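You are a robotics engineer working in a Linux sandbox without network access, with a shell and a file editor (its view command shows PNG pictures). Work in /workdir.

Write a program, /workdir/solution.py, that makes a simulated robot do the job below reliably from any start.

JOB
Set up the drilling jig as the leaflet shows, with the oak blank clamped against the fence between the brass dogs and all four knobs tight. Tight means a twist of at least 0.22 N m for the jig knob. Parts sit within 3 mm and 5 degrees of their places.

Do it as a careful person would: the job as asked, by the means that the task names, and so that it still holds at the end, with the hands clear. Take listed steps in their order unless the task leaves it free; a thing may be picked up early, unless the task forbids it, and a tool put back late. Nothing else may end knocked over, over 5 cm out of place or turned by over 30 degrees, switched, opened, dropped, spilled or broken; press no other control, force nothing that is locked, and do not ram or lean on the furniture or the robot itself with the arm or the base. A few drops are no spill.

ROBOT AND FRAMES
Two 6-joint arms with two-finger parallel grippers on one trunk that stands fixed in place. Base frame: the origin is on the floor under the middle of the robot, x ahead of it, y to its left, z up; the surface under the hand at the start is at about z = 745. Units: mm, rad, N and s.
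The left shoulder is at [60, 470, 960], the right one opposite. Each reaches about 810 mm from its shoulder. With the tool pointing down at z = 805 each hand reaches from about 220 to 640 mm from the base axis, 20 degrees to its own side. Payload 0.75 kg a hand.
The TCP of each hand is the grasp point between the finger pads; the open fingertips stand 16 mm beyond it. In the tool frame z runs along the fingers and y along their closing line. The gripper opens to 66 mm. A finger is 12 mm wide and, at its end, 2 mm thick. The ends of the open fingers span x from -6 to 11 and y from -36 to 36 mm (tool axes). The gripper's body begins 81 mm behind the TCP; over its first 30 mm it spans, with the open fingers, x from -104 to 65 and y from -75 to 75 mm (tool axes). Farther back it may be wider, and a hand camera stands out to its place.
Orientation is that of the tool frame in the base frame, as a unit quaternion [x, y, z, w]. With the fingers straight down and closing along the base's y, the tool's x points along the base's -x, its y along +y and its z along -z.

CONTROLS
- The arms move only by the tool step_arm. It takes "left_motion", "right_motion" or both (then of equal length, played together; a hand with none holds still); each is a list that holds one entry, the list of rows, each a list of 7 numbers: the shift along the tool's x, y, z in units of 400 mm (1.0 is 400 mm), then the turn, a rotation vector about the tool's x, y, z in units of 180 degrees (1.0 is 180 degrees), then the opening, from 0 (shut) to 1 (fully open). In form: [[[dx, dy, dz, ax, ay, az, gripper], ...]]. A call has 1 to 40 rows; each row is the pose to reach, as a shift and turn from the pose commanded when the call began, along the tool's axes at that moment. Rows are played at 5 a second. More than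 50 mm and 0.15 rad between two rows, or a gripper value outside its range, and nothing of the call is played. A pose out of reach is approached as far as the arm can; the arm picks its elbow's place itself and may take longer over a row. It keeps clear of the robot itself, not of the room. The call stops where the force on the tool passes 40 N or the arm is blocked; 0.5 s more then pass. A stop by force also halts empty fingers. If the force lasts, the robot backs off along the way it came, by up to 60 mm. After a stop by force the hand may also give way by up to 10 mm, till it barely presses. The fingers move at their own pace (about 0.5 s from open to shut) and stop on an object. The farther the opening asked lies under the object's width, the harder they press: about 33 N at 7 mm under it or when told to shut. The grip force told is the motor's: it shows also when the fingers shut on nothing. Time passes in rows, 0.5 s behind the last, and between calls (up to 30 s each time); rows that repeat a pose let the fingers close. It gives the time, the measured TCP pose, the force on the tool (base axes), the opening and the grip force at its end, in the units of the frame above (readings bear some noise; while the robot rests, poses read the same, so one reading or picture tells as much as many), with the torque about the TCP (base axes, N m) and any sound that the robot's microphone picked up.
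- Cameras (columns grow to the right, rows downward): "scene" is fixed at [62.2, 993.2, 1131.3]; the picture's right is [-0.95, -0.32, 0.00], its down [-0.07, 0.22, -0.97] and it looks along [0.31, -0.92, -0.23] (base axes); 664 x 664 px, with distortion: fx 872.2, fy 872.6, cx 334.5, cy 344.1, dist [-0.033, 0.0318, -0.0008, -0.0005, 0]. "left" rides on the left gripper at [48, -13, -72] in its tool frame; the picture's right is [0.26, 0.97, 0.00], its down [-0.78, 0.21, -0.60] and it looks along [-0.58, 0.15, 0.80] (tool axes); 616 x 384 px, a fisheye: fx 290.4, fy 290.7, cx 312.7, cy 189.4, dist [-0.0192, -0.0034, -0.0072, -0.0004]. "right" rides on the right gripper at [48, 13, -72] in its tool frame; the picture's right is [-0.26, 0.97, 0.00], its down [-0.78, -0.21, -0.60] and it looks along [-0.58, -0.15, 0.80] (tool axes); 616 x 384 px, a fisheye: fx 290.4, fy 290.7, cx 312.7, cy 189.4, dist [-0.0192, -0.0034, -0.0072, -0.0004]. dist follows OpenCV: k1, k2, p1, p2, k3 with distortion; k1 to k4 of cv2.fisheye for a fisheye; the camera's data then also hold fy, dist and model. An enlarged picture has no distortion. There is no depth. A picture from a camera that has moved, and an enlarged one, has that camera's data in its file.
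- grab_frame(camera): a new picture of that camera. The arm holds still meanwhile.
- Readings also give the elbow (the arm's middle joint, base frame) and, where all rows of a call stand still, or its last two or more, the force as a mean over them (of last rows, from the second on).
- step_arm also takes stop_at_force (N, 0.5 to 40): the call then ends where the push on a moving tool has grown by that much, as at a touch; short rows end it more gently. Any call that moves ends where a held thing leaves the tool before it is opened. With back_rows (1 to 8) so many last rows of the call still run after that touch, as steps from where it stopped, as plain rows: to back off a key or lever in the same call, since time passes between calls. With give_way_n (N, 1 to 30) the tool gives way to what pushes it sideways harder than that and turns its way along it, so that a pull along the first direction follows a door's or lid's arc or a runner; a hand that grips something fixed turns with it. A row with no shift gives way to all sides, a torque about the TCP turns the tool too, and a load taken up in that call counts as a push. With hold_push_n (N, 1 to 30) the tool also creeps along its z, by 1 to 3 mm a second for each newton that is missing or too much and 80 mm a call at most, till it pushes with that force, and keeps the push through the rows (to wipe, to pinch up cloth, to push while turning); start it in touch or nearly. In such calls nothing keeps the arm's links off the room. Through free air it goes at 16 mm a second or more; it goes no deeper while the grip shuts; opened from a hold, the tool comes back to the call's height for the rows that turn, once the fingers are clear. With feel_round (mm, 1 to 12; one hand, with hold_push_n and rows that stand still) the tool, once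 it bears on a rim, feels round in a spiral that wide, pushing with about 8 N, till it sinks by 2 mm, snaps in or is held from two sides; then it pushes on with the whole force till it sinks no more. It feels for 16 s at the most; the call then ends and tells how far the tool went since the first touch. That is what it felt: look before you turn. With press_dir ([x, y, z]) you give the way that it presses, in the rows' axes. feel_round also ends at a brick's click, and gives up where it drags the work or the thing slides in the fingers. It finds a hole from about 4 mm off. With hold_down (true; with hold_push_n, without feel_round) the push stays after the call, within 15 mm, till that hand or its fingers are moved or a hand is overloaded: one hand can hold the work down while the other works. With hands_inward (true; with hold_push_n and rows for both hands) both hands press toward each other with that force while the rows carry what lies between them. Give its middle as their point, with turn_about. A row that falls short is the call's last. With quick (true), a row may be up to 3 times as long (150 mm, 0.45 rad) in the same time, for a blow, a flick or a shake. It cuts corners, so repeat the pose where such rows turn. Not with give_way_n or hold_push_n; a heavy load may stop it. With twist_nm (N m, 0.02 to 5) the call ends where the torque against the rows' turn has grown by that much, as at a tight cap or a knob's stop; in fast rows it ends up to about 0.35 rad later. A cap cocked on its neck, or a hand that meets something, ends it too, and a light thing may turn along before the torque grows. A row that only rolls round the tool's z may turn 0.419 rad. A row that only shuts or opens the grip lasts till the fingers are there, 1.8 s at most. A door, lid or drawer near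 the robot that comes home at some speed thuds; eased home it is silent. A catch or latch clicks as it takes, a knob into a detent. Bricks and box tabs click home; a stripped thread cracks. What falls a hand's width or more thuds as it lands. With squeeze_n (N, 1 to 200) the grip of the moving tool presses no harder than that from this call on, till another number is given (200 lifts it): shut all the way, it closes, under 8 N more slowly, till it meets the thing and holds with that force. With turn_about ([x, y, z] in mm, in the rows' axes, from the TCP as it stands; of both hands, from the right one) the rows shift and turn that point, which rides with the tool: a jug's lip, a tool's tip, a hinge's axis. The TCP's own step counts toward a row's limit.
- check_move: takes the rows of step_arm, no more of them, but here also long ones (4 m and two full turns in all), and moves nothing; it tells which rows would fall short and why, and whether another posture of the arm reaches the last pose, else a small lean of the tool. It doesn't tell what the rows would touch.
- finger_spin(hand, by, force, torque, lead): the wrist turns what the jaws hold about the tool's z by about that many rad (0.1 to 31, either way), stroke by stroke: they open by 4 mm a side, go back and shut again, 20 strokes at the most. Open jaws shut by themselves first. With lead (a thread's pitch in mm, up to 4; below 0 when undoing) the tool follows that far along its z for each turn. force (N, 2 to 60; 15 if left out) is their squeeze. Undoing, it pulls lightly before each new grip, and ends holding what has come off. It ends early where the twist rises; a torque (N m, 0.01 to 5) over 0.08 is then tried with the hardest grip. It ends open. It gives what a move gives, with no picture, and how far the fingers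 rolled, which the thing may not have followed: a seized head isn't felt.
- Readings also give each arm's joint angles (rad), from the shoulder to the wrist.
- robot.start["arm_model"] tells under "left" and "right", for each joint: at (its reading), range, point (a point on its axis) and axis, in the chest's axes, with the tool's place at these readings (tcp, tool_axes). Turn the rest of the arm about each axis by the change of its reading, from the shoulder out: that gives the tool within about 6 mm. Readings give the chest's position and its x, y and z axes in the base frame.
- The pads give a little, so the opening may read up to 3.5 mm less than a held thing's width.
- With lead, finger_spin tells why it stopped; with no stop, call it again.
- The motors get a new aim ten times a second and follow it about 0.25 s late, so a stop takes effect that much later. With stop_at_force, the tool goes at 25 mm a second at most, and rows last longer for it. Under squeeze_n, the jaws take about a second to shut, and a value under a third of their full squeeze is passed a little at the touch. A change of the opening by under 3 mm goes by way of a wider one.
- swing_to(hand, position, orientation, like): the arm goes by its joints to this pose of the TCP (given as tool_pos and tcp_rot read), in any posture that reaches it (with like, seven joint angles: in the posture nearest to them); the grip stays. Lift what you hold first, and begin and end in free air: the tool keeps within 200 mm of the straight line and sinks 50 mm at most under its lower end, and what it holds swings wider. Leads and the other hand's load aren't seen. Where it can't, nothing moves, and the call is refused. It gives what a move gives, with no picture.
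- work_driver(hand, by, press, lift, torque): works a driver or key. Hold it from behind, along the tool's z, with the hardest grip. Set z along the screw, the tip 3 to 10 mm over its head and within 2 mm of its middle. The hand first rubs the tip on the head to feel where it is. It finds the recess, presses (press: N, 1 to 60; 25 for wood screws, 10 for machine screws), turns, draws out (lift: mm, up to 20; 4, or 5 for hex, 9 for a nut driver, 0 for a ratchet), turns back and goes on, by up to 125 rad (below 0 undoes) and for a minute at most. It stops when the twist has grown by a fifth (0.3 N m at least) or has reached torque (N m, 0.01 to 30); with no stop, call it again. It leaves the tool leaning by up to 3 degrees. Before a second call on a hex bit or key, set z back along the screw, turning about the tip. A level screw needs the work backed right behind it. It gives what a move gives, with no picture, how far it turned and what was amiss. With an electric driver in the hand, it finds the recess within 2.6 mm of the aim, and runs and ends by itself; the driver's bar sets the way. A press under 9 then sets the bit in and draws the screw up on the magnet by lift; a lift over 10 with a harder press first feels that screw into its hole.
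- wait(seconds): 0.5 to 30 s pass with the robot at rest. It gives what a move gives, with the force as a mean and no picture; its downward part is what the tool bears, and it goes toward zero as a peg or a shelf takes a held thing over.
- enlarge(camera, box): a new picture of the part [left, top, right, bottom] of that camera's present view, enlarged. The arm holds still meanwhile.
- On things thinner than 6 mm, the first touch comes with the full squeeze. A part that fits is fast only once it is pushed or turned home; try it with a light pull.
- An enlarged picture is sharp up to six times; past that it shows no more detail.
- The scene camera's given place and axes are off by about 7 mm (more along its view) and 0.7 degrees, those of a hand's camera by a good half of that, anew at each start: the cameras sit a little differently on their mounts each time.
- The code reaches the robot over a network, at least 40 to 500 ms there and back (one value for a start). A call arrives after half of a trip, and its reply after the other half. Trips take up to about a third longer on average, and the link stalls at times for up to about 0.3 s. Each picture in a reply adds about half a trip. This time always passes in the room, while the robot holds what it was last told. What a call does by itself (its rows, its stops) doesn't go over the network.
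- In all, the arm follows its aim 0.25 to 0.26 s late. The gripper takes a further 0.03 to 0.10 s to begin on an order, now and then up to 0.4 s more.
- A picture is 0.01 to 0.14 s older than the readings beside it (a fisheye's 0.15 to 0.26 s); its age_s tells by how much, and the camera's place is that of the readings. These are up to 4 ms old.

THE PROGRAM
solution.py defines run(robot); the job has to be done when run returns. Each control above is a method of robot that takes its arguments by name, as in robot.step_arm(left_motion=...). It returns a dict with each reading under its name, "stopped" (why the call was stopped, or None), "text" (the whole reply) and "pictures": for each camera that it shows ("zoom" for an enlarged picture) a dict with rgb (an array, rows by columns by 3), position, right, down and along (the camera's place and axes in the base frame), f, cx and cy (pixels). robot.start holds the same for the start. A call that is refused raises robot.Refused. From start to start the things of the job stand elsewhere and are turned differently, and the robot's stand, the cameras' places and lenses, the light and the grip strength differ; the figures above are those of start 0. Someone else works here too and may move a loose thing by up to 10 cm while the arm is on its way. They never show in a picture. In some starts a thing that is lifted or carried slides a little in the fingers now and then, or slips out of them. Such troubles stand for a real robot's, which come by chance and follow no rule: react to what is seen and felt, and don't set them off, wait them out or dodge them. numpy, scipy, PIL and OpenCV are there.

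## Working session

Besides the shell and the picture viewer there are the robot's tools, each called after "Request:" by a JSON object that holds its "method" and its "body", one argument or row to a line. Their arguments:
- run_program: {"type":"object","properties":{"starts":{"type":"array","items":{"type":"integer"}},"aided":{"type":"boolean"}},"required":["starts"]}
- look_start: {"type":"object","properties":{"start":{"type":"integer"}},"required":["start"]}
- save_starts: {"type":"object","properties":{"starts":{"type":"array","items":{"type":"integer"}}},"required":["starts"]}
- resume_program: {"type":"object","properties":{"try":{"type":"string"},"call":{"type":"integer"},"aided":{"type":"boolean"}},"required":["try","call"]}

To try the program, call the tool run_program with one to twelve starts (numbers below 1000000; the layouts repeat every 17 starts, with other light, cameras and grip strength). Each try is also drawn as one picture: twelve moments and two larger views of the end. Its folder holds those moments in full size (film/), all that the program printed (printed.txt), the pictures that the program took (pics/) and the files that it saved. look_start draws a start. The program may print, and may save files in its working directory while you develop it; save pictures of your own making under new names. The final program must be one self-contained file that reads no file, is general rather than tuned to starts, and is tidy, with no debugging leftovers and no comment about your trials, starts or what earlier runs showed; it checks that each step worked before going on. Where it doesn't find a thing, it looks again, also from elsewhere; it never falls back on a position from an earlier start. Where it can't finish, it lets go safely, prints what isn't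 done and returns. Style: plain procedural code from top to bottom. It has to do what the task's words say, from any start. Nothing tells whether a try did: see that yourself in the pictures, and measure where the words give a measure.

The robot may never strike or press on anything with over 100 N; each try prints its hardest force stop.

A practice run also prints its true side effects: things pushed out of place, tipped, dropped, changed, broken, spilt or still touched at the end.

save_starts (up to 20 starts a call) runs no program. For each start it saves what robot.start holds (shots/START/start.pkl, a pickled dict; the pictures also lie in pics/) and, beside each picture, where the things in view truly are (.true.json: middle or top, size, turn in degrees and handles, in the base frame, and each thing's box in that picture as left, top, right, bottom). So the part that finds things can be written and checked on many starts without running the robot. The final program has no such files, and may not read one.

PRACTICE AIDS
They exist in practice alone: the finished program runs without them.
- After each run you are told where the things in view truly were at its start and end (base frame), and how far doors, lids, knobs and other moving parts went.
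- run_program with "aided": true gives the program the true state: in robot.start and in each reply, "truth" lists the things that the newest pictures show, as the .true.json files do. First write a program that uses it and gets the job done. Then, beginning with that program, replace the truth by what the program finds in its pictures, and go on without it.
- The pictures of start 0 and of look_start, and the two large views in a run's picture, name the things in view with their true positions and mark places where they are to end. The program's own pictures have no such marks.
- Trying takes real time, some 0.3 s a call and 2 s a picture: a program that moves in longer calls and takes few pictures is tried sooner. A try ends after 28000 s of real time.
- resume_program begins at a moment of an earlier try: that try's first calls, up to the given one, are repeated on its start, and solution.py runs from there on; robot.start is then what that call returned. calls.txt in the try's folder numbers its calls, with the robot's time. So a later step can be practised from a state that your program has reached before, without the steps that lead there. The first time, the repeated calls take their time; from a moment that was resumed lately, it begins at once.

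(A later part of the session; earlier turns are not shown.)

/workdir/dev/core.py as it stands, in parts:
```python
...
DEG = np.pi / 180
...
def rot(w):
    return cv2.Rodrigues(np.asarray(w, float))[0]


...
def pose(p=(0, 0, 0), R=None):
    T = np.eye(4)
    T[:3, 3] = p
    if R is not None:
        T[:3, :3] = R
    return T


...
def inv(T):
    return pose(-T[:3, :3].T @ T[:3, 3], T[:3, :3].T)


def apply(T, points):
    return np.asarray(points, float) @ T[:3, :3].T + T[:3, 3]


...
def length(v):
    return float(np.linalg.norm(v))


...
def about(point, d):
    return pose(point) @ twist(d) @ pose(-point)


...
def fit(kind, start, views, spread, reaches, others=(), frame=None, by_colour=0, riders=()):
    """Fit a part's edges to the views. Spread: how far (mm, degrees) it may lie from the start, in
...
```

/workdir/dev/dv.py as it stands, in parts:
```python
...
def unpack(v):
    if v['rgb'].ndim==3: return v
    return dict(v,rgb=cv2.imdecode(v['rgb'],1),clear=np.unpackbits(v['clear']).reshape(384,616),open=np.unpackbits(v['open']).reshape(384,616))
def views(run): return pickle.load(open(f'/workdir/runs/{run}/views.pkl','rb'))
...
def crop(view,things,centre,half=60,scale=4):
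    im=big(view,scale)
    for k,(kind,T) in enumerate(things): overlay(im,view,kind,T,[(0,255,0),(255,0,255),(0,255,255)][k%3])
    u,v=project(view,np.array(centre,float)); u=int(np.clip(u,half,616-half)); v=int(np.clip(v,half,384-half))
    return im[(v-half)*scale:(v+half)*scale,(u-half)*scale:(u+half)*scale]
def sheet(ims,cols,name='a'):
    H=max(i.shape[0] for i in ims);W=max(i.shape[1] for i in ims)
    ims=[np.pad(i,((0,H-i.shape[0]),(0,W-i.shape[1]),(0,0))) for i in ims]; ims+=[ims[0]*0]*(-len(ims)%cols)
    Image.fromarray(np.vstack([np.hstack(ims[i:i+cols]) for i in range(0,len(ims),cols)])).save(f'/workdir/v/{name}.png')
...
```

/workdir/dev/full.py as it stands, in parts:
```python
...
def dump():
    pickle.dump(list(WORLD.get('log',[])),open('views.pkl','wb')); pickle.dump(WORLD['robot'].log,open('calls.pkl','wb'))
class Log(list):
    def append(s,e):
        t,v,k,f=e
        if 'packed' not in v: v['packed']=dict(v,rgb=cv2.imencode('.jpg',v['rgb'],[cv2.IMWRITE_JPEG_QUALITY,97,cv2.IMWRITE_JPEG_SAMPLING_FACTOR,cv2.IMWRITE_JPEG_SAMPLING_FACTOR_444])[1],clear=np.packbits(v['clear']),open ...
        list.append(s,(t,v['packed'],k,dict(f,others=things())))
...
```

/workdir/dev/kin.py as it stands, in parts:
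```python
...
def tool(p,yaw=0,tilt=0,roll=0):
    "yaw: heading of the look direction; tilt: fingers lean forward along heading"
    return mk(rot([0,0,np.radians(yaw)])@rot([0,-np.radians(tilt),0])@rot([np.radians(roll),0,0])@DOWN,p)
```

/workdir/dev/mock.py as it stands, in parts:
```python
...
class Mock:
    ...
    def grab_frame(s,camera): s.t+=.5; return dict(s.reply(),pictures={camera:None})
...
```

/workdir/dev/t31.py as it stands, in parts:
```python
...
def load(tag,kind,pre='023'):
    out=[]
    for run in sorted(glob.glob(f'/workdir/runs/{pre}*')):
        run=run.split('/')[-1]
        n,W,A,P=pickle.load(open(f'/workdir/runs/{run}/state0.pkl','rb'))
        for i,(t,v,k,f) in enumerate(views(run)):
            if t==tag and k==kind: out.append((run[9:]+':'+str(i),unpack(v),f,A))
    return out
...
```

View /workdir/v/a.png

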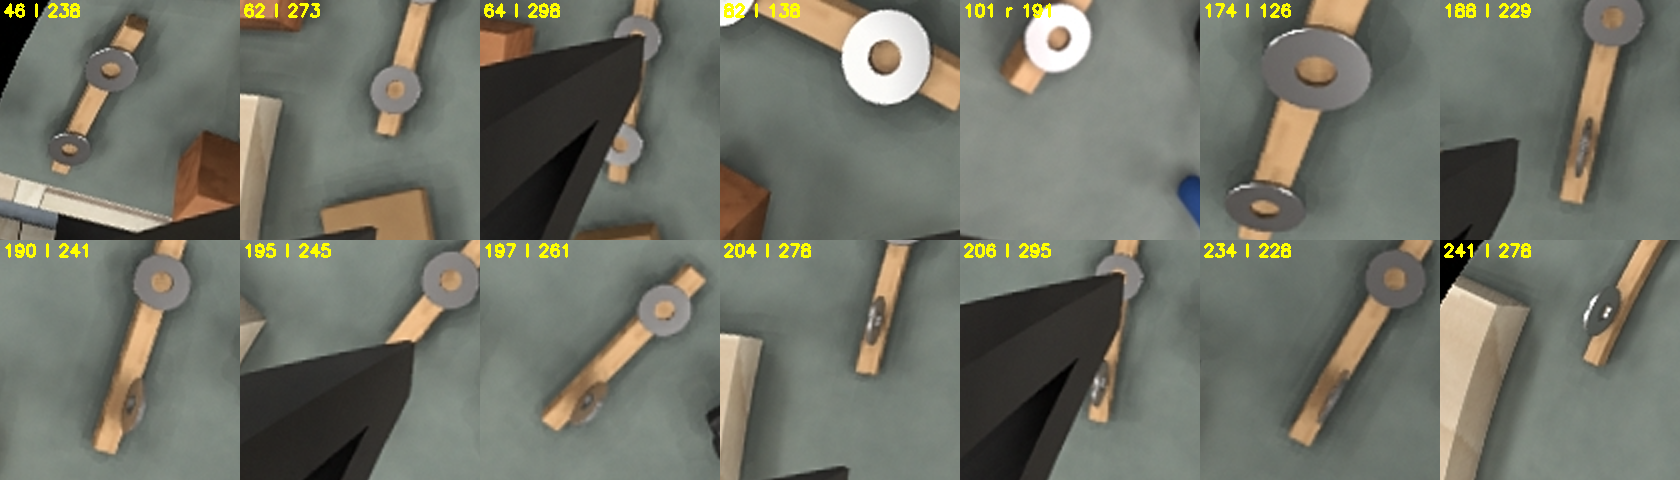

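```bash
cd /workdir; sed -n 172,190p runs/033_start89/calls.txt; for f in runs/02[5-9]_*/out.txt runs/03[0-2]_*/out.txt; do awk -v f=$f '/^pick washer/{p=$0} /^  miss/{ if(p!=""){w=$NF; if (w<19||w>27.5) print f, substr(p,1,90), $0; p=""} } /^pick [^w]/{p=""}' $f; done | cut -c1-260; echo; grep -h -A1 '^pick washer' runs/03[01]_*/out.txt | grep miss | wc -l
```

```text
172 337.8 s step_arm
173 338.0 s grab_frame
174 340.8 s step_arm
175 345.2 s step_arm
176 345.4 s grab_frame
177 347.8 s step_arm
178 348.0 s grab_frame
179 350.8 s step_arm
180 351.0 s grab_frame
181 353.2 s step_arm
182 353.4 s grab_frame
183 355.6 s step_arm
184 355.8 s grab_frame
185 371.3 s step_arm
186 371.5 s grab_frame
187 373.9 s step_arm
188 374.1 s grab_frame
189 376.5 s step_arm
190 376.7 s grab_frame
runs/027_start36/out.txt pick washer right tilt 22 [396.   71.7 755.7] [-1.4  0.6 -0.3] match 0.95 seen 1.00 fill 0   miss [-1.2  0.  -0.6] [-2.  -1.9 -2.3] width 0.0
runs/027_start37/out.txt pick washer right tilt 18 [ 381.3 -373.8  762.7] [ 0.3  0.1 -0.2] match 0.70 seen 1.00 fil   miss [-1.2  0.1 -0.8] [-1.3 -0.4 -2. ] width 1.3
runs/027_start39/out.txt pick washer right tilt 10 [352.6  46.6 761. ] [-0.2 -2.  -0.1] match 0.59 seen 1.00 fill 0   miss [0.4 0.7 1.3] [-0.3  0.9 -0.5] width 0.3
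runs/030_start48/out.txt pick washer right tilt 0 [ 515.7 -397.4  755.7] [ 0.  -0.7 -1.2] match 0.96 seen 1.00 fill   miss [0.1 0.  0.9] [-0.6 -0.4  0.9] width 0.1
runs/030_start49/out.txt pick washer right tilt 8 [ 584.8 -242.7  793.3] [-0.7  4.  -1.3] match 0.73 seen 0.77 fill   miss [-0.9 -0.4 -1.1] [-1.   0.  -0.8] width 7.8
runs/030_start50/out.txt pick washer right tilt 18 [ 528.1 -200.6  786.4] [ 0.2 -0.4 -0.5] match 0.70 seen 0.86 fil   miss [ 1.9 -0.3  0.7] [ 2.  -3.3  0. ] width 0.0
runs/030_start50/out.txt pick washer right tilt 10 [ 442.  -237.   755.1] [-0.4 -0.4 -0.7] match 0.92 seen 0.89 fil   miss [-0.6 -0.4 -0.8] [ 1.2 -1.3 -0.1] width 0.0
runs/030_start56/out.txt pick washer right tilt 6 [445.9 -20.9 786.3] [-0.1  0.4 -0.4] match 0.81 seen 0.70 fill 0.   miss [0.2 0.1 0.4] [-0.6  0.1  0.2] width 8.1
runs/030_start56/out.txt pick washer right tilt 24 [446.  -20.6 786. ] [ 0.5 -0.2 -0.5] match 0.73 seen 0.70 fill 1   miss [-0.8 -0.8 -0.3] [-4.3  0.3 -0.5] width 14.3
runs/030_start57/out.txt pick washer right tilt 9 [ 544.9 -306.7  786.3] [-0.1 -0.1 -0.2] match 0.85 seen 1.00 fill   miss [-0.2 -0.1 -0.4] [-0.1 -2.3  1.4] width 0.0
runs/032_start72/out.txt pick washer right tilt 8 [ 416.8 -245.8  756. ] [-0.1  0.2  0.5] match 0.87 seen 1.00 fill   miss [ 1.2 -0.1  1.3] [-0.7  1.8  3.2] width 0.0
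runs/032_start73/out.txt pick washer right tilt 8 [ 309.8 -275.3  764. ] [ 0.4  0.9 -0.3] match 0.55 seen 1.00 fill   miss [-0.4  0.2  0.7] [-0.8  4.9  0.7] width 15.0
runs/032_start77/out.txt pick washer right tilt 17 [ 544.3 -290.8  786.3] [-0.   0.3 -0.4] match 0.83 seen 0.67 fil   miss [-1.5  1.  -1.6] [-3.6  1.6  0.3] width 14.0
runs/032_start78/out.txt pick washer right tilt 29 [555.5 -20.9 786. ] [ 0.6 -0.3 -0.4] match 0.87 seen 1.00 fill 0   miss [-0.7 -0.5  0.2] [  7.6 -11.4   3.4] width 1.3
runs/032_start81/out.txt pick washer left tilt 8 [358.6 139.3 764. ] [ 0.4 -0.  -0.6] match 0.96 seen 1.00 fill 1.0   miss [ 0.2 -1.3  1.4] [0.5 0.8 1.1] width 18.0

128
```

```bash
cd /workdir; sed -n 150,200p runs/033_start89/calls.txt | tr '\n' ';'; echo; ls runs/033_start89/pics | grep png | sort -n | awk -F_ '$1>=150 && $1<=210' | tr '\n' ' '; echo; grep -c grab runs/033_start89/calls.txt; grep swing runs/033_start89/calls.txt; head -12 runs/033_start89/calls.txt
```

```text
150 295.6 s step_arm;151 297.2 s step_arm;152 298.8 s step_arm;153 300.5 s step_arm;154 302.2 s step_arm;155 311.1 s step_arm;156 313.0 s step_arm;157 313.2 s grab_frame;158 315.2 s step_arm;159 315.4 s grab_frame;160 318.1 s step_arm;161 318.3 s grab_frame;162 320.5 s step_arm;163 320.8 s grab_frame;164 322.9 s step_arm;165 323.1 s grab_frame;166 326.9 s step_arm;167 327.1 s grab_frame;168 333.2 s step_arm;169 333.5 s grab_frame;170 335.4 s step_arm;171 335.6 s grab_frame;172 337.8 s step_arm;173 338.0 s grab_frame;174 340.8 s step_arm;175 345.2 s step_arm;176 345.4 s grab_frame;177 347.8 s step_arm;178 348.0 s grab_frame;179 350.8 s step_arm;180 351.0 s grab_frame;181 353.2 s step_arm;182 353.4 s grab_frame;183 355.6 s step_arm;184 355.8 s grab_frame;185 371.3 s step_arm;186 371.5 s grab_frame;187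 373.9 s step_arm;188 374.1 s grab_frame;189 376.5 s step_arm;190 376.7 s grab_frame;191 379.0 s step_arm;192 379.2 s grab_frame;193 382.0 s step_arm;194 382.2 s grab_frame;195 384.1 s step_arm;196 384.4 s grab_frame;197 388.3 s step_arm;198 391.3 s step_arm;199 391.6 s grab_frame;200 393.7 s step_arm;
162_right.png 167_right.png 169_right.png 174_left.png 188_left.png 190_left.png 193_left.png 195_left.png 197_left.png 199_left.png 201_left.png 204_left.png 206_left.png 209_right.png 
280
1 0.9 s swing_to
2 1.9 s swing_to
1 0.9 s swing_to
2 1.9 s swing_to
3 5.0 s step_arm
4 7.3 s step_arm
5 7.6 s grab_frame
6 12.5 s step_arm
7 12.8 s grab_frame
8 16.0 s step_arm
9 16.2 s grab_frame
10 18.8 s step_arm
11 19.0 s grab_frame
12 25.6 s step_arm
```

```bash
cd /workdir; sed -n 128,158p runs/033_start89/calls.txt | tr '\n' ';'; echo; paste <(grep grab runs/033_start89/calls.txt | awk '{print $1}' | head -60) <(ls runs/033_start89/pics | grep png | sort -n | grep -v ^000 | head -60) | tr '\n\t' '; '
```

```text
128 249.7 s step_arm;129 252.6 s step_arm;130 254.0 s step_arm;131 257.0 s step_arm;132 258.5 s step_arm;133 261.4 s step_arm;134 261.6 s grab_frame;135 263.4 s step_arm;136 265.1 s step_arm;137 266.9 s step_arm;138 267.2 s grab_frame;139 272.0 s step_arm;140 272.3 s grab_frame;141 276.1 s step_arm;142 284.9 s step_arm;143 286.4 s step_arm;144 286.7 s grab_frame;145 288.4 s step_arm;146 290.1 s step_arm;147 291.4 s step_arm;148 292.7 s step_arm;149 293.9 s step_arm;150 295.6 s step_arm;151 297.2 s step_arm;152 298.8 s step_arm;153 300.5 s step_arm;154 302.2 s step_arm;155 311.1 s step_arm;156 313.0 s step_arm;157 313.2 s grab_frame;158 315.2 s step_arm;
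5 006_right.png;7 009_right.png;9 011_right.png;11 014_right.png;13 017_right.png;14 018_right.png;16 020_right.png;17 021_right.png;19 024_right.png;20 025_right.png;22 027_right.png;23 028_right.png;25 031_right.png;28 035_left.png;30 038_left.png;32 040_left.png;34 043_left.png;35 044_left.png;37 046_left.png;39 049_left.png;41 051_left.png;43 054_left.png;45 056_left.png;47 059_left.png;49 062_left.png;51 064_left.png;54 068_right.png;56 071_right.png;58 073_right.png;60 076_right.png;62 078_right.png;65 082_left.png;72 091_left.png;80 101_right.png;88 110_right.png;89 111_right.png;96 119_right.png;100 124_right.png;101 125_right.png;107 132_right.png;109 134_right.png;110 135_right.png;118 144_right.png;134 162_right.png;138 167_right.png;140 169_right.png;144 174_left.png;157 188_left.png;159 190_left.png;161 193_left.png;163 195_left.png;165 197_left.png;167 199_left.png;169 201_left.png;171 204_left.png;173 206_left.png;176 209_right.png;178 211_right.png;180 213_right.png;182 216_right.png;
```

```bash
cd /workdir; cat > solution.py <<'EOF'
def run(robot):
    print([l for l in robot.start['text'].split('\n') if 'right' not in l and 'chest' not in l])
    r = robot.grab_frame(camera='left')
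    print([t for t in r.get('truth', []) if 'washer' in t['name']])
EOF
```

```text
(no output)
```

Request:
{"method": "resume_program", "body": {
  "try": "033_start89",
  "call": 151,
  "aided": true
}}

```text
start 89: the program ran to its end; ended at 298 s after 1 calls; force stops 0; side effects: dt washer0 is still touched; picture: runs/034_start89/film.png
truly, at the start (base frame, mm): drilling jig plate middle [520.0, -70.0, 796.0], turned -90.0 degrees; square insert middle [484.0, 150.0, 765.0], turned 22.0 degrees; cherry fence middle [370.0, -70.0, 774.0], turned -90.0 degrees; oak blank middle [585.0, -350.0, 765.0], turned -90.0 degrees; brass dog middle [585.0, 140.0, 776.0], turned -90.0 degrees; blue heel post middle [429.0, 264.0, 778.0], turned -99.0 degrees; red clamp arm middle [660.0, -403.0, 757.0], turned 9.0 degrees; brass dog middle [585.0, 200.0, 776.0], turned -90.0 degrees; blue heel post middle [287.0, 40.0, 767.0], turned -150.0 degrees; red clamp arm middle [412.0, -494.0, 752.0], turned -81.0 degrees; wide washer middle [408.0, 140.0, 765.0], turned -90.0 degrees; wide washer middle [408.0, -280.0, 765.0], turned -90.0 degrees; wide washer middle [352.0, 140.0, 765.0], turned -90.0 degrees; wide washer middle [352.0, -280.0, 765.0], turned -90.0 degrees; jig knob middle [365.0, 210.0, 767.0], turned -90.0 degrees; jig knob middle [365.0, -350.0, 767.0], turned -90.0 degrees
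truly, at the end (base frame, mm): drilling jig plate middle [520.0, -70.0, 796.0], turned -90.0 degrees; square insert middle [549.0, -70.0, 777.0], turned 90.0 degrees; cherry fence middle [590.0, -70.0, 804.0], turned -90.0 degrees; oak blank middle [585.0, -350.0, 765.0], turned -90.0 degrees; brass dog middle [585.0, 140.0, 776.0], turned -90.0 degrees; blue heel post middle [429.0, 264.0, 778.0], turned -99.0 degrees; red clamp arm middle [661.0, -403.0, 757.0], turned 8.0 degrees; brass dog middle [585.0, 200.0, 776.0], turned -90.0 degrees; blue heel post middle [287.0, 40.0, 767.0], turned -150.0 degrees; red clamp arm middle [412.0, -494.0, 752.0], turned -81.0 degrees; wide washer middle [408.0, 142.0, 796.0], turned -168.0 degrees; wide washer middle [352.0, 140.0, 765.0], turned -90.0 degrees; wide washer middle [352.0, -280.0, 765.0], turned -90.0 degrees; jig knob middle [365.0, 210.0, 767.0], turned -90.0 degrees; jig knob middle [365.0, -350.0, 767.0], turned -90.0 degrees; jig knob middle [385.0, 282.0, 767.0], turned -90.0 degrees
['time_s: 297.2', 'left_tool_pos: [415.9, 143.7, 798.0]', 'left_tcp_rot: [0.97, -0.02, -0.236, -0.045]', 'left_ft_force: [-0.4, 0.4, -2.7]', 'left_torque: [-0.03, -0.08, -0.08]', 'left_gripper_width: 1.6', 'left_finger_force: 31.3', 'left_joint angles: [0.658, 0.984, 0.0, 0.932, 0.204, 1.667, -2.552]', 'left_elbow: [281.4, 295.2, 1076.3]', "left joints allow a turn about the tool's z of: [0.524, -5.585]"]
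[{'name': 'wide washer', 'centre': [408.0, 142.0, 796.0], 'size': [24.0, 24.0, 2.0], 'yaw': -168.0, 'tilt': 89, 'foot_top_z': [783.0, 809.0]}, {'name': 'wide washer', 'centre': [408.0, -280.0, 765.0], 'size': [24.0, 24.0, 2.0], 'yaw': -90.0, 'tilt': 0, 'foot_top_z': [764.0, 766.0]}, {'name': 'wide washer', 'centre': [352.0, 140.0, 765.0], 'size': [24.0, 24.0, 2.0], 'yaw': -90.0, 'tilt': 0, 'foot_top_z': [764.0, 766.0]}, {'name': 'wide washer', 'centre': [352.0, -280.0, 765.0], 'size': [24.0, 24.0, 2.0], 'yaw': -90.0, 'tilt': 0, 'foot_top_z': [764.0, 766.0]}]
```

```bash
cd /workdir; cp bak/final_033.py solution.py; cd dev; cat > ends.py <<'EOF'
import sys,glob; from dv import *
ims=[]
for d in sorted(glob.glob(f'/workdir/runs/{sys.argv[1]}_start*'),key=lambda d:int(d.split('start')[-1])):
    f=max(glob.glob(d+'/pics/*.png'),key=lambda f:int(f.split('/')[-1].split('_')[0]))
    im=np.array(Image.open(f).convert('RGB'))[:330,70:546].copy(); cv2.putText(im,d.split('start')[-1],(5,24),0,.8,(255,255,0),2); ims.append(im)
sheet(ims,4)
EOF
python ends.py 033
```

```text
(no output)
```

View /workdir/v/a.png

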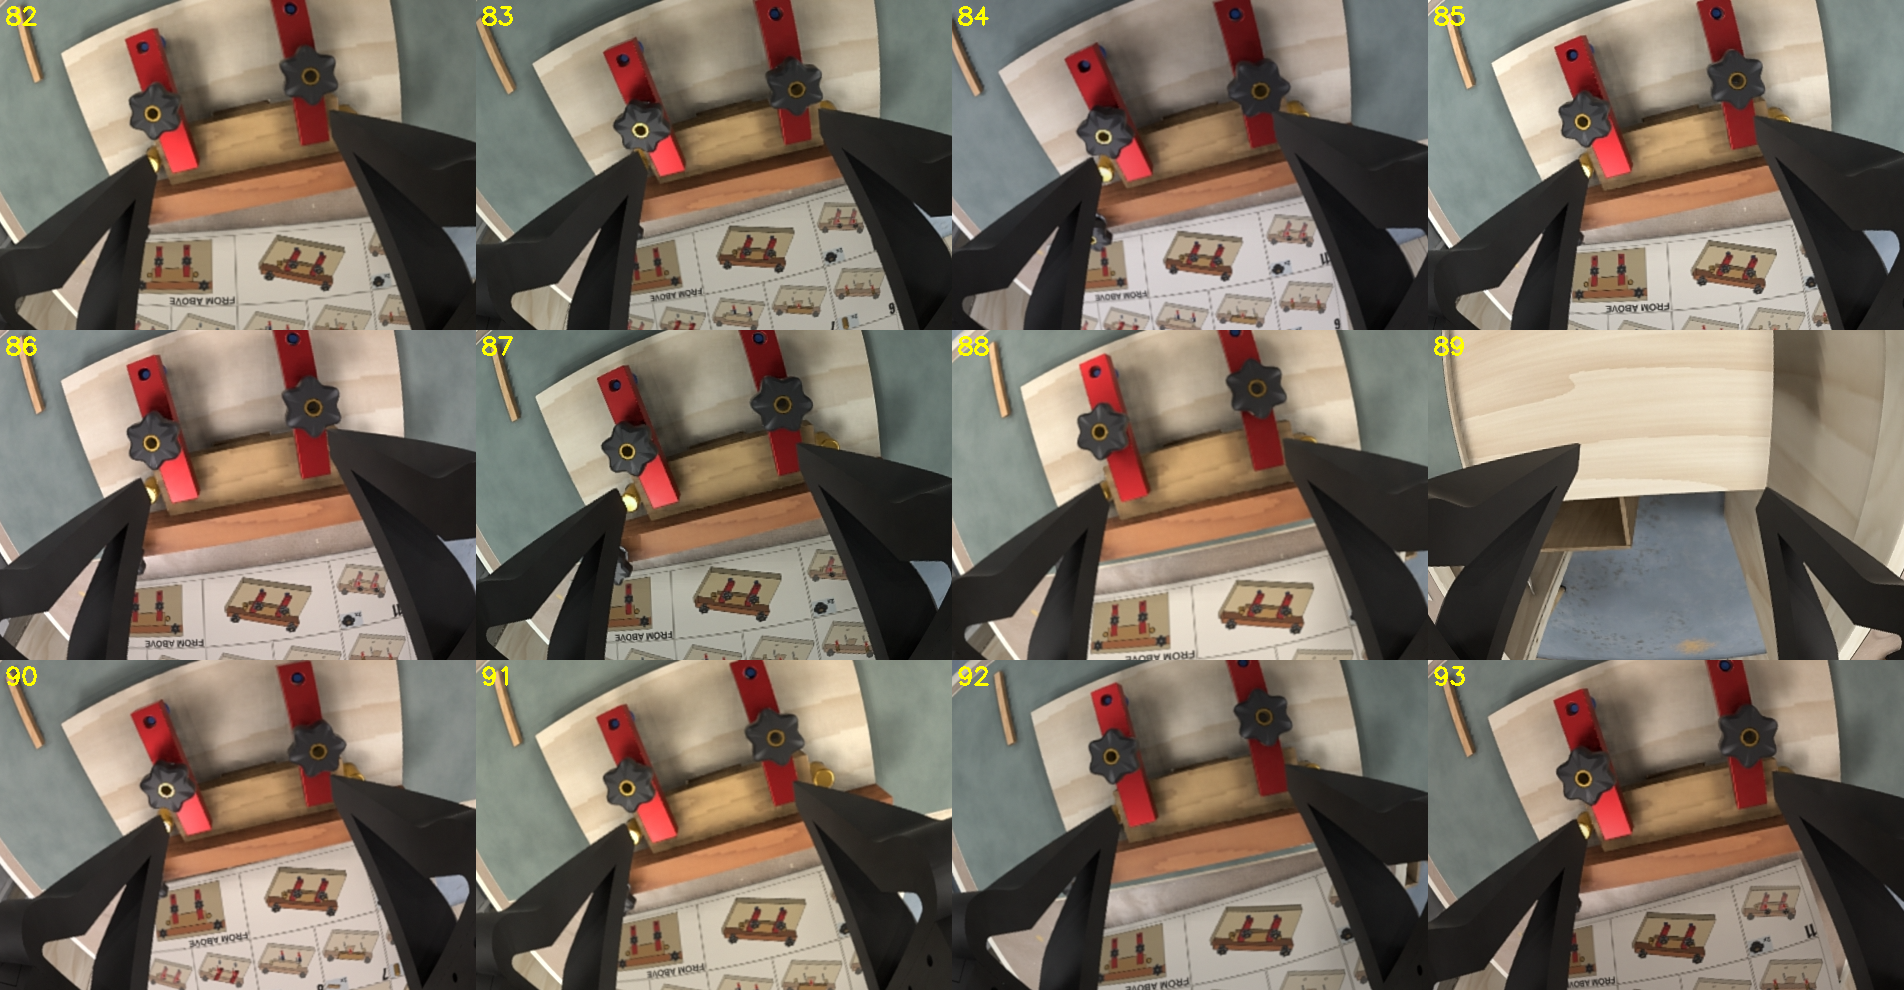

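```bash
cd /workdir; grep -n -A42 '^== washer \[-22' runs/032_start78/out.txt | cut -c1-210 | sed -n 1,100p
```

```text
306:== washer [-22.  55.  62.] right cost 1.3  call 839 1568.5
307-pick washer right tilt 1 [ 422.2 -379.2  764. ] [ 0.5  0.2 -1.1] match 0.98 seen 1.00 fill 1.00
308-  miss [0.1 0.5 0.2] [0.1 0.4 0.3] width 22.2
309-  regrip? 0.56 22 -> 0.66 27 [ 2.2  0.9 -4.   2.3 -3.5  0. ]
310-  grip [-0.7 -0.6 -1.3  0.2 -0.2  0. ] match 0.56 good 22
311-  plate [-0.4 -0.1  1.  -0.1  0.  -0.3] match 0.78 good 105 [0.1 0.2 0.1]
312-  dab 0 aim [0. 0. 0.] poised [-0.  -0.1 -0.1 -0.2  0.1] landed [-1.5  0.4 -6.1 -0.3  0.3  0.1] F 4.1
313-  plate [1.1 0.8 0.2 0.2 0.1 0.4] match 0.83 good 133 [0.1 0.1 0.1]
314-  home [-0.4  0.2  1.6 -0.1 -0.4  0. ] match 0.30 good 12 fill 1.00
315-  plate [-0.5 -0.2  0.1 -0.  -0.  -0.1] match 0.93 good 117 [0.2 0.1 0.2]
316-  home [-0.   0.1  3.7  0.3  0.2 -0. ] match 0.36 good 17 fill 1.00
317-  plate [ 0.4  0.2  0.2  0.3 -0.1  0.3] match 0.83 good 146 [0.1 0.2 0.1]
318-  home [-0.   0.1 -0.2  0.1  0.1 -0. ] match 0.31 good 14 fill 1.00
319-  plate [ 0.   0.1  0.8  0.2 -0.2 -0.4] match 0.85 good 159 [0.1 0.2 0.1]
320-  home [ 0.7  0.5 -1.6  0.3  0.5 -0. ] match 0.33 good 14 fill 1.00
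321-  found washer [544.3 -67.2 786. ] tilt 0 score 0.40
322-  found washer [ 463.1 -223.7  818. ] tilt 0 score 0.39
323-  found washer [ 462.1 -113.6  818. ] tilt 0 score 0.40
324-  found washer [ 463.1 -224.   818. ] tilt 0 score 0.39
325-  found washer [ 462.  -113.7  818. ] tilt 0 score 0.38
326-  found washer [ 670.8 -177.4  784. ] tilt 0 score 0.38
327-  found washer [ 463.4 -224.7  817.3] tilt 4 score 0.42
328-  found washer [ 683.7 -134.9  800. ] tilt 0 score 0.41
329-  found washer [ 463.4 -224.7  817.3] tilt 4 score 0.42
330-  found washer [ 683.7 -134.9  800. ] tilt 0 score 0.41
331-LOOKED washer False last [ 510.6 -114.3  822.5] calls 63 157s truth [([539.0, -16.0, 767.0], 76), ([494.0, -112.0, 829.0], 90), ([591.0, -51.0, 823.0], 0), ([590.0, -291.0, 823.0], 0)]
332-  found washer [679.8 -76.1 787.6] tilt 25 score 0.45
333-  found washer [ 462.7 -112.9  818. ] tilt 0 score 0.40
334-  found washer [ 462.6 -223.8  818. ] tilt 0 score 0.46
335-  found washer [ 462.  -113.7  818. ] tilt 0 score 0.34
336-  found washer [ 462.6 -223.8  818. ] tilt 0 score 0.46
337-  found washer [344.6 571.3 745. ] tilt 0 score 0.36
338-LOOKED washer False last False calls 50 130s truth [([539.0, -16.0, 767.0], 76), ([494.0, -112.0, 829.0], 90), ([591.0, -51.0, 823.0], 0), ([590.0, -291.0, 823.0], 0)]
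339-RETRY Traceback (most recent call last):
340-  File "solution.py", line 2255, in persist
341-    action(*arguments)
342-    ~~~~~~^^^^^^^^^^^^
343-  File "solution.py", line 2343, in do_step
344-    try: real_step(kind,home)
345-         ~~~~~~~~~^^^^^^^^^^^
346-  File "solution.py", line 2228, in do_step
347-    part = part or install(kind, home)
348-                   ~~~~~~~^^^^^^^^^^^^
```

```bash
cd /workdir/dev; cat > t63.py <<'EOF'
import pickle,glob,numpy as np
# moments at which the fingers, told to shut, read 0.5..4 mm
for f in sorted(glob.glob('/workdir/runs/0[23]*/calls.pkl')):
    try: L=pickle.load(open(f,'rb'))
    except Exception: continue
    out=[];shut=[]
    for e in L:
        if e['name']!='step_arm': continue
        h='left' if e['kw'].get('left_motion') else 'right'; rows=e['kw'][h+'_motion'][0]; w=e['r'][h+'_gripper_width']
        if rows[-1][6]==0 and w<6: (out if w>0.5 else shut).append((e['n'],w))
    if out: print(f.split('/')[-2],out[:14],'| empty max',max([w for _,w in shut],default=None))
EOF
python t63.py | cut -c1-250
```

```text
021_start0 [(362, 1.6), (488, 1.5), (490, 1.5), (492, 1.5), (498, 1.5), (500, 1.5), (502, 1.5), (510, 1.5), (512, 1.5), (514, 1.5), (516, 1.5), (518, 1.5), (520, 1.5), (522, 1.5)] | empty max 0.3
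021_start9 [(1528, 4.3)] | empty max 0.0
024_start21 [(864, 1.2), (865, 1.2), (866, 1.2), (868, 1.2), (872, 1.2), (874, 1.2), (876, 1.2), (882, 1.2), (884, 1.2), (886, 1.2), (888, 1.2), (890, 1.2), (912, 1.2), (914, 1.2)] | empty max 0.1
027_start37 [(773, 1.3)] | empty max 0.4
027_start42 [(136, 1.5), (137, 1.5), (138, 1.5)] | empty max 0.4
030_start47 [(330, 1.7), (331, 1.7), (332, 1.7)] | empty max 0.2
030_start48 [(667, 1.6)] | empty max 0.2
030_start53 [(225, 1.3), (226, 1.3), (227, 1.3)] | empty max 0.2
031_start64 [(187, 1.4), (188, 1.4), (189, 1.4), (190, 1.4), (191, 1.4), (192, 1.4), (193, 1.4), (194, 1.4), (195, 1.4)] | empty max 0.3
031_start69 [(853, 1.7), (854, 1.7), (855, 1.7)] | empty max 0.2
032_start71 [(367, 1.3), (368, 1.3), (369, 1.3)] | empty max 0.3
032_start72 [(154, 1.4), (155, 1.4), (156, 1.4)] | empty max 0.3
032_start78 [(213, 1.3)] | empty max 0.1
```

```bash
cd /workdir/dev; cat > t64.py <<'EOF'
from dv import *
import re
ims=[]
V=views('032_start78')
for t,v,k,f in V:
    if k=='washer' and t in('grip','home','pick') and 839<v['call']<880:
        v=unpack(v); im=crop(v,[(k,f['pose'])],f['pose'][:3,3],55,3).copy(); cv2.putText(im,f"{t} {v['call']} {f['match']:.2f}",(3,16),0,.55,(255,255,0),2); ims.append(im)
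sheet(ims,4)
for f in sorted(glob.glob('/workdir/runs/03[0-2]*/views.pkl')):
    print(f.split('/')[-2],' '.join('%.2f'%e[3]['match'] for e in pickle.load(open(f,'rb')) if e[0]=='grip' and e[2]=='washer'))
EOF
python t64.py
```

```text
030_start46 0.84 0.79
030_start47 0.95 0.89 0.71 0.88 0.57
030_start48 0.93 0.79 0.50 0.82 0.61 0.97 0.91
030_start49 0.29 0.95 0.95 0.59 0.79
030_start50 0.93 0.88 0.82 0.85
030_start51 0.85 0.78 0.75 0.80 0.70 0.85
030_start52 0.84 0.77 0.87
030_start53 0.97 0.79 0.81 0.89
030_start54 0.90 0.74 0.90 0.88
030_start55 0.98 0.70 0.61 0.78 0.72 0.86 0.82 0.83
030_start56 0.80 0.76 0.81 0.91 0.87 0.68 0.97
030_start57 0.89 0.76 0.87 0.82
031_start58 0.83 0.93 0.76 0.82 0.85 0.80
031_start59 0.87 0.76 0.84 0.84 0.90
031_start60 0.87 0.78 0.64 0.77 0.79
031_start61 0.34 0.82 0.87 0.79 0.79
031_start62 0.73 0.79 0.85 0.82
031_start63 0.51 0.62 0.68 0.79 0.79
031_start64 0.82 0.63 0.69 0.81 0.92 0.83
031_start65 0.90 0.88 0.85 0.85
031_start66 
031_start67 0.74 0.74 0.46 0.82
031_start68 0.74 0.80 0.90 0.81
031_start69 0.46 0.61 0.77 0.76
032_start70 0.82 0.70 0.84
032_start71 0.79 0.74 0.95 0.78
032_start72 0.89 0.80 0.98 0.87
032_start73 0.83 0.75 0.90 0.83
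032_start74 0.84 0.78 0.82 0.84
032_start75 0.59 0.68 0.83 0.92
032_start76 0.80 0.85 0.82 0.89
032_start77 0.93 0.78 0.76 0.83 0.77 0.80 0.73 0.77
032_start78 0.89 0.72 0.56
032_start79 0.37 0.74 0.88 0.85
032_start80 0.86 0.81 0.82 0.67
032_start81 1.00 0.62 0.90 0.81
```

View /workdir/v/a.png

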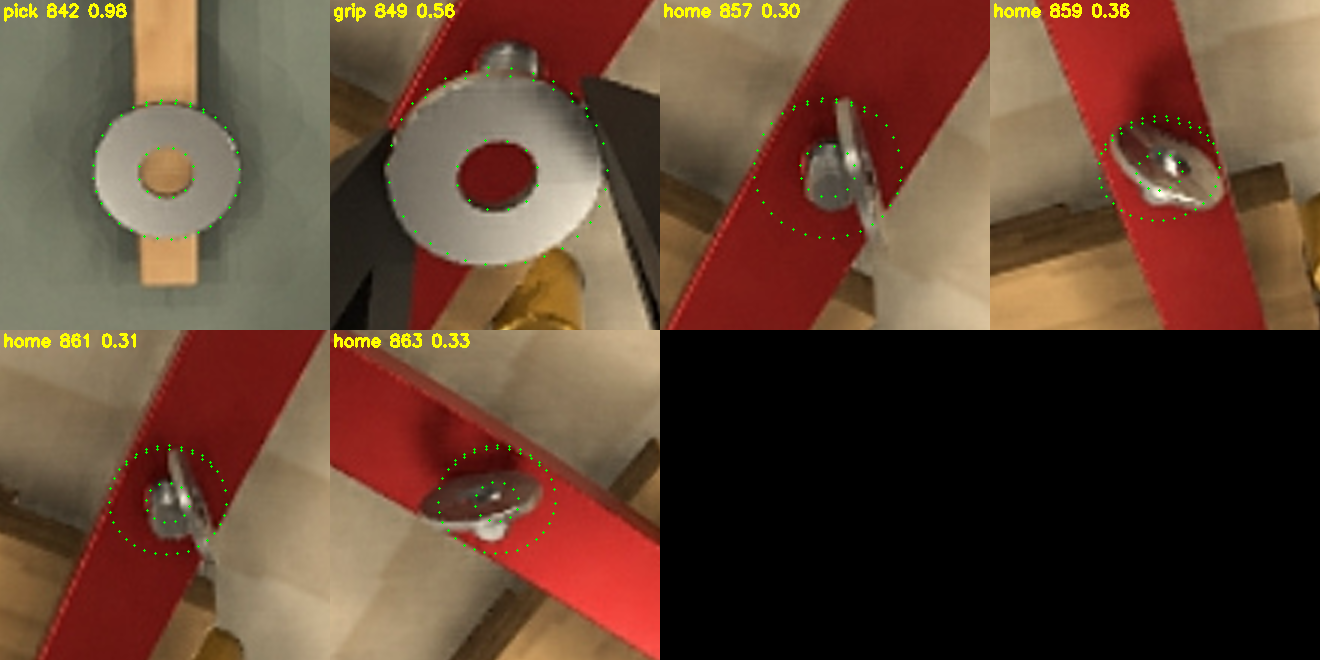

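```bash
cd /workdir/dev; cat > t65.py <<'EOF'
from dv import *
ims=[];C=[]
for p in sorted(glob.glob('/workdir/runs/03[0-2]*/views.pkl')):
    for t,v,k,f in pickle.load(open(p,'rb')):
        if t=='grip' and k=='washer':
            L=[x for x in v.get('truth',[]) if 'washer' in x['name'] and length(np.array(x['centre'])-f['pose'][:3,3])<25]
            tilt=L[0]['tilt'] if L else None; C.append((p.split('/')[-2],v,f,tilt))
            if f['match']<0.64:
                v=unpack(v); im=crop(v,[(k,f['pose'])],f['pose'][:3,3],55,3).copy(); cv2.putText(im,f"{p.split('/')[-2][-2:]} {v['call']} {f['match']:.2f} true {tilt} mine {np.degrees(np.arccos(min(1,f['pose'][2,2]))):.0f}",(3,16),0,.5,(255,255,0),2); ims.append(im)
pickle.dump(C,open('grips.pkl','wb')); sheet(ims,5); print(sorted(c[3] for c in C if c[3] is not None))
EOF
python t65.py
```

```text
[0, 0, 0, 0, 1, 1, 1, 1, 1, 1, 1, 1, 1, 1, 1, 1, 1, 1, 1, 1, 1, 1, 2, 2, 2, 2, 2, 2, 2, 2, 2, 2, 2, 3, 3, 3, 3, 3, 3, 3, 3, 3, 4, 4, 4, 4, 4, 4, 4, 4, 4, 4, 4, 5, 5, 5, 5, 5, 5, 6, 6, 6, 6, 6, 6, 6, 6, 6, 6, 6, 7, 7, 7, 7, 7, 7, 7, 7, 8, 8, 8, 8, 9, 9, 9, 10, 10, 10, 11, 11, 12, 12, 12, 13, 14, 15, 15, 15, 16, 20, 170, 173, 177, 178, 179, 179, 179, 179, 180]
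```

View /workdir/v/a.png

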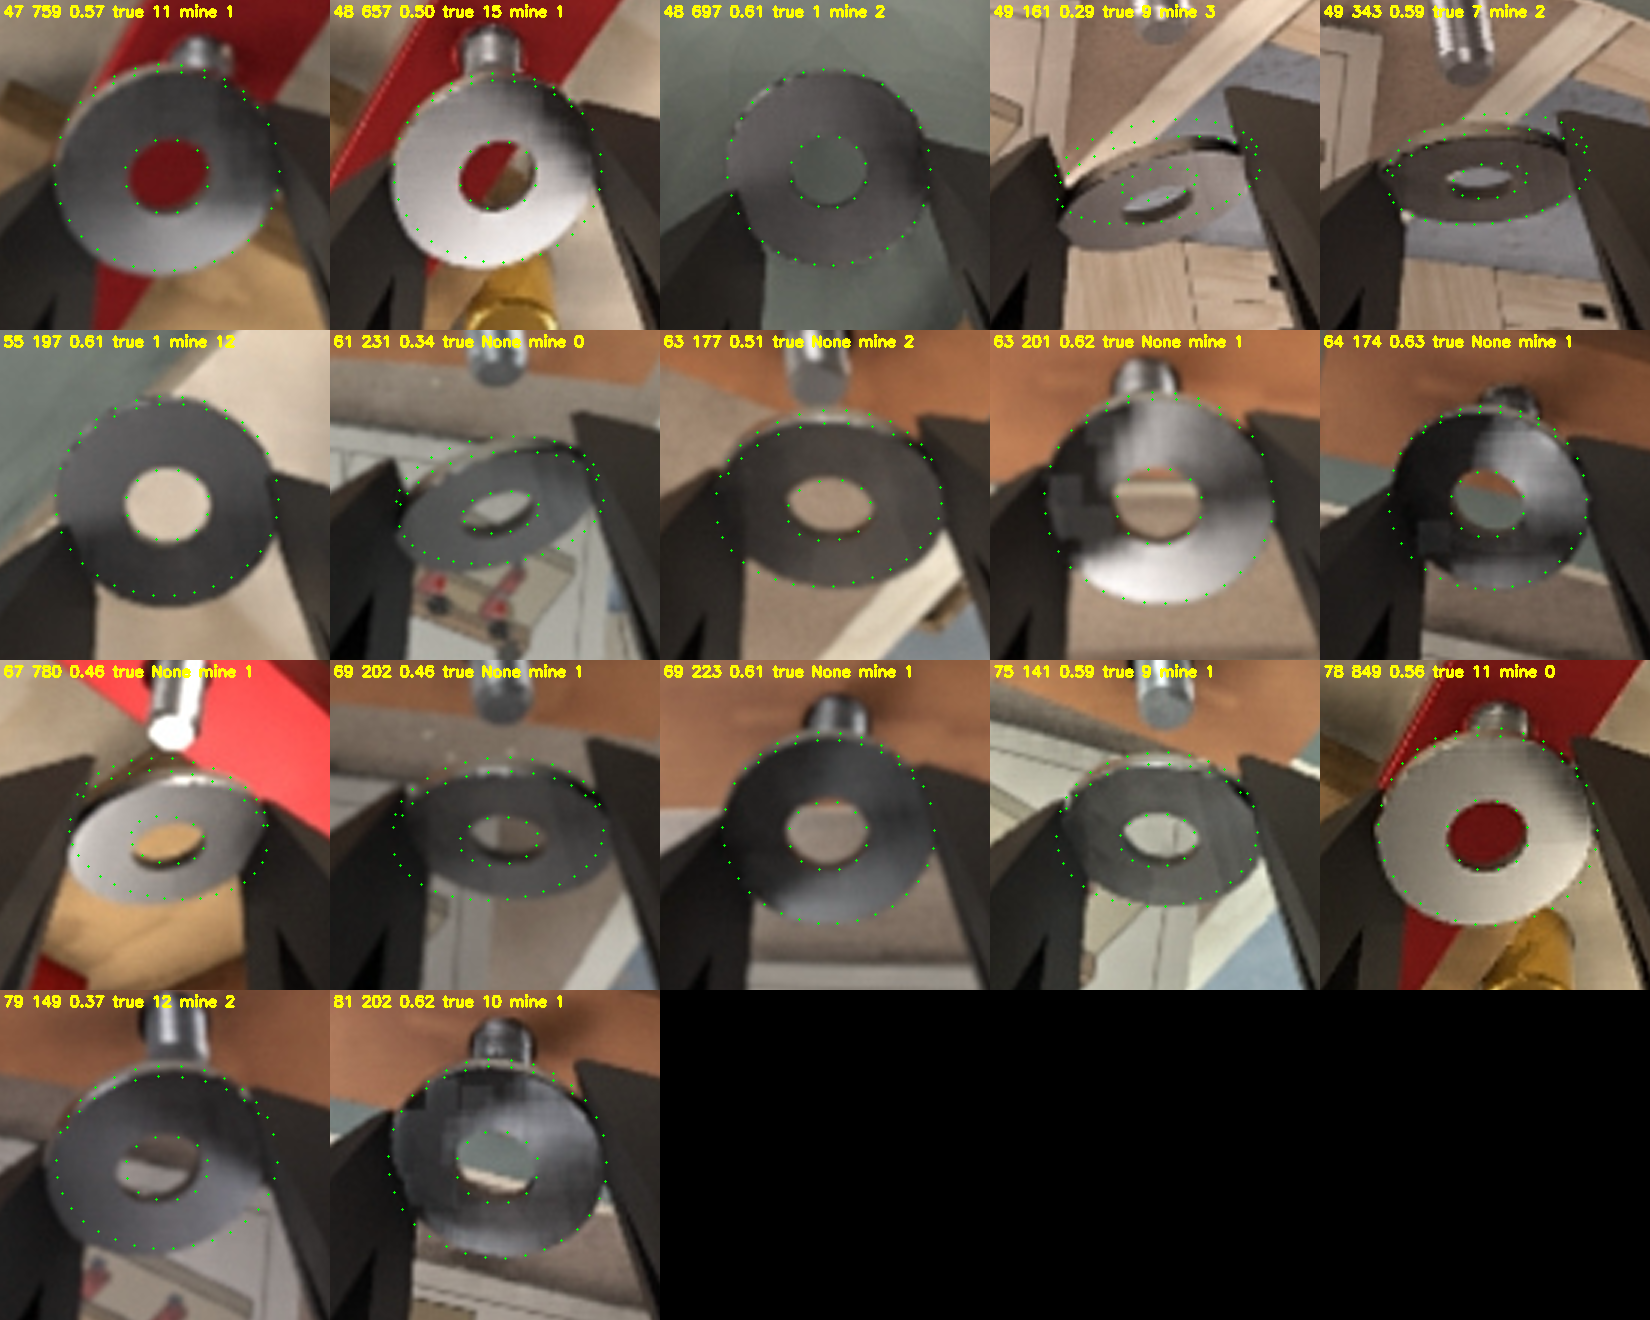

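```bash
cd /workdir/dev; cat > t66.py <<'EOF'
from dv import *
C=pickle.load(open('grips.pkl','rb')); R=[]
for run,v,f,tilt in C:
    v=unpack(v); tool=v['tool']; o=f['others']; reaches=(8,6,4,3,2,2)
    fits=[fit('washer',tool@about((inv(tool)@f['pose'])[:3,3],[0,0,0,a,b,0])@inv(tool)@f['pose'],[v],(2,1,2,6,6,1.5),reaches,o,tool) for a,b in((0,0),(.2,0),(-.2,0),(0,.2),(0,-.2))]
    g=max(fits,key=lambda f:f['match']*f['good']); t=np.degrees(np.arccos(min(1,g['pose'][2,2])))
    d=g['pose'][:3,3]-f['pose'][:3,3]
    L=v.get('truth',[]); W=[x for x in L if 'washer' in x['name'] and length(np.array(x['centre'])-f['pose'][:3,3])<25]; P=[x for x in L if 'plate' in x['name']]
    e=None
    if W and P:
        pl=[T for k,T in o if k=='plate'][0]; M=pl@inv(pose([*P[0]['centre'][:2],756],rot((P[0]['yaw']+90)*DEG*Z))); c=apply(M,W[0]['centre'])
        e=(apply(f['pose'],Z)-c,apply(g['pose'],Z)-c); R.append((f['match'],min(tilt,180-tilt),np.degrees(np.arccos(min(1,f['pose'][2,2]))),t,length(e[0][:2]),length(e[1][:2]),g['match']))
    if f['match']<0.72: print(run[-2:],v['call'],'%.2f -> %.2f'%(f['match'],g['match']),'true',tilt,'mine %.0f'%t,d.round(1),e and np.round(e,1).tolist())
R=np.array(R); print('tilt err old/new',np.abs(R[:,2]-R[:,1]).mean(),np.abs(R[:,3]-R[:,1]).mean(),'xy err',R[:,4:6].mean(0),'poor ones',R[R[:,0]<.72,4:6].mean(0),'match',R[:,[0,6]].mean(0))
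EOF
python t66.py
```

```text
47 390 0.71 -> 0.80 true 179 mine 1 [ 0. -0.  0.] [[0.4, -0.3, -0.3], [0.5, -0.3, -0.2]]
47 759 0.57 -> 0.85 true 11 mine 13 [-0.1 -0.   0.6] [[0.3, -0.4, -1.6], [0.1, -0.2, -1.1]]
48 657 0.50 -> 0.90 true 15 mine 15 [-0.1 -0.7  1.2] [[-0.7, 0.9, -2.8], [-1.0, 0.3, -1.7]]
48 697 0.61 -> 0.72 true 1 mine 6 [ 0.3  0.4 -0.9] [[-38.8, -5.9, -1.9], [-38.6, -5.6, -2.8]]
49 161 0.29 -> 0.42 true 9 mine 13 [ 0.5 -1.   0.4] [[-1.1, -0.0, -2.5], [-0.8, -1.1, -2.1]]
49 343 0.59 -> 0.90 true 7 mine 7 [ 1.2 -0.6 -0.2] [[-2.1, 2.1, -0.5], [-0.8, 1.5, -0.6]]
51 753 0.70 -> 0.77 true 1 mine 6 [ 0.  -0.   0.1] [[0.9, 0.0, -0.4], [1.0, 0.0, -0.3]]
55 193 0.70 -> 0.79 true 14 mine 14 [ 0.5  0.3 -1. ] [[0.9, 0.0, 0.3], [1.4, 0.2, -0.7]]
55 197 0.61 -> 0.78 true 1 mine 1 [0.3 0.4 0.3] [[-0.7, 0.1, -1.5], [-0.5, 0.3, -1.2]]
56 1163 0.68 -> 0.89 true 8 mine 8 [-1.2  0.2  1.6] [[1.9, 0.9, -1.8], [0.7, 1.0, -0.2]]
60 806 0.64 -> 0.92 true None mine 9 [-0.5  0.3  0.5] None
61 231 0.34 -> 0.92 true None mine 11 [ 0.4 -0.5  0.3] None
63 177 0.51 -> 0.88 true None mine 9 [-0.3  0.3  0.2] None
63 201 0.62 -> 0.73 true None mine 8 [ 0.1 -0.1 -0.2] None
63 892 0.68 -> 0.85 true None mine 6 [-0.3 -0.2  0.6] None
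64 174 0.63 -> 0.85 true None mine 15 [-0.6  0.4  0.8] None
64 181 0.69 -> 0.81 true None mine 16 [-0.7  0.4  0.3] None
67 780 0.46 -> 0.88 true None mine 16 [ 0.3 -0.8  0.7] None
69 202 0.46 -> 0.82 true None mine 11 [ 0.1  1.5 -0.3] None
69 223 0.61 -> 0.70 true None mine 5 [-0.  0.  0.] None
70 282 0.70 -> 0.80 true 7 mine 6 [-0.1  0.3  0.1] [[-0.7, -0.7, -1.9], [-0.7, -0.4, -1.9]]
75 141 0.59 -> 0.95 true 9 mine 9 [-0.3  0.7 -0. ] [[1.5, -0.0, -1.7], [1.3, 0.5, -1.7]]
75 180 0.68 -> 0.76 true 6 mine 5 [-0.3  0.1  0.5] [[0.9, 0.5, -3.0], [0.6, 0.5, -2.4]]
78 391 0.72 -> 0.86 true 10 mine 13 [ 0.7 -0.3 -0.5] [[0.9, 1.2, -0.7], [1.5, 1.1, -1.2]]
78 849 0.56 -> 0.90 true 11 mine 10 [ 0.8  0.  -0.9] [[-0.1, 1.7, -0.1], [0.6, 1.9, -1.0]]
79 149 0.37 -> 0.85 true 12 mine 14 [-0.1 -1.1  0.6] [[1.3, 0.9, -2.4], [1.1, 0.0, -1.8]]
80 752 0.67 -> 0.79 true 7 mine 6 [-1.  -0.1  1.8] [[0.8, 0.6, -2.9], [-0.1, 0.4, -1.2]]
81 202 0.62 -> 0.76 true 10 mine 8 [-0.2 -0.1  0.2] [[0.9, 0.3, -1.1], [0.8, 0.0, -0.9]]
tilt err old/new 2.7797093382973133 1.3609848520740104 xy err [2.2  2.14] poor ones [3.35 3.18] match [0.81 0.87]
```

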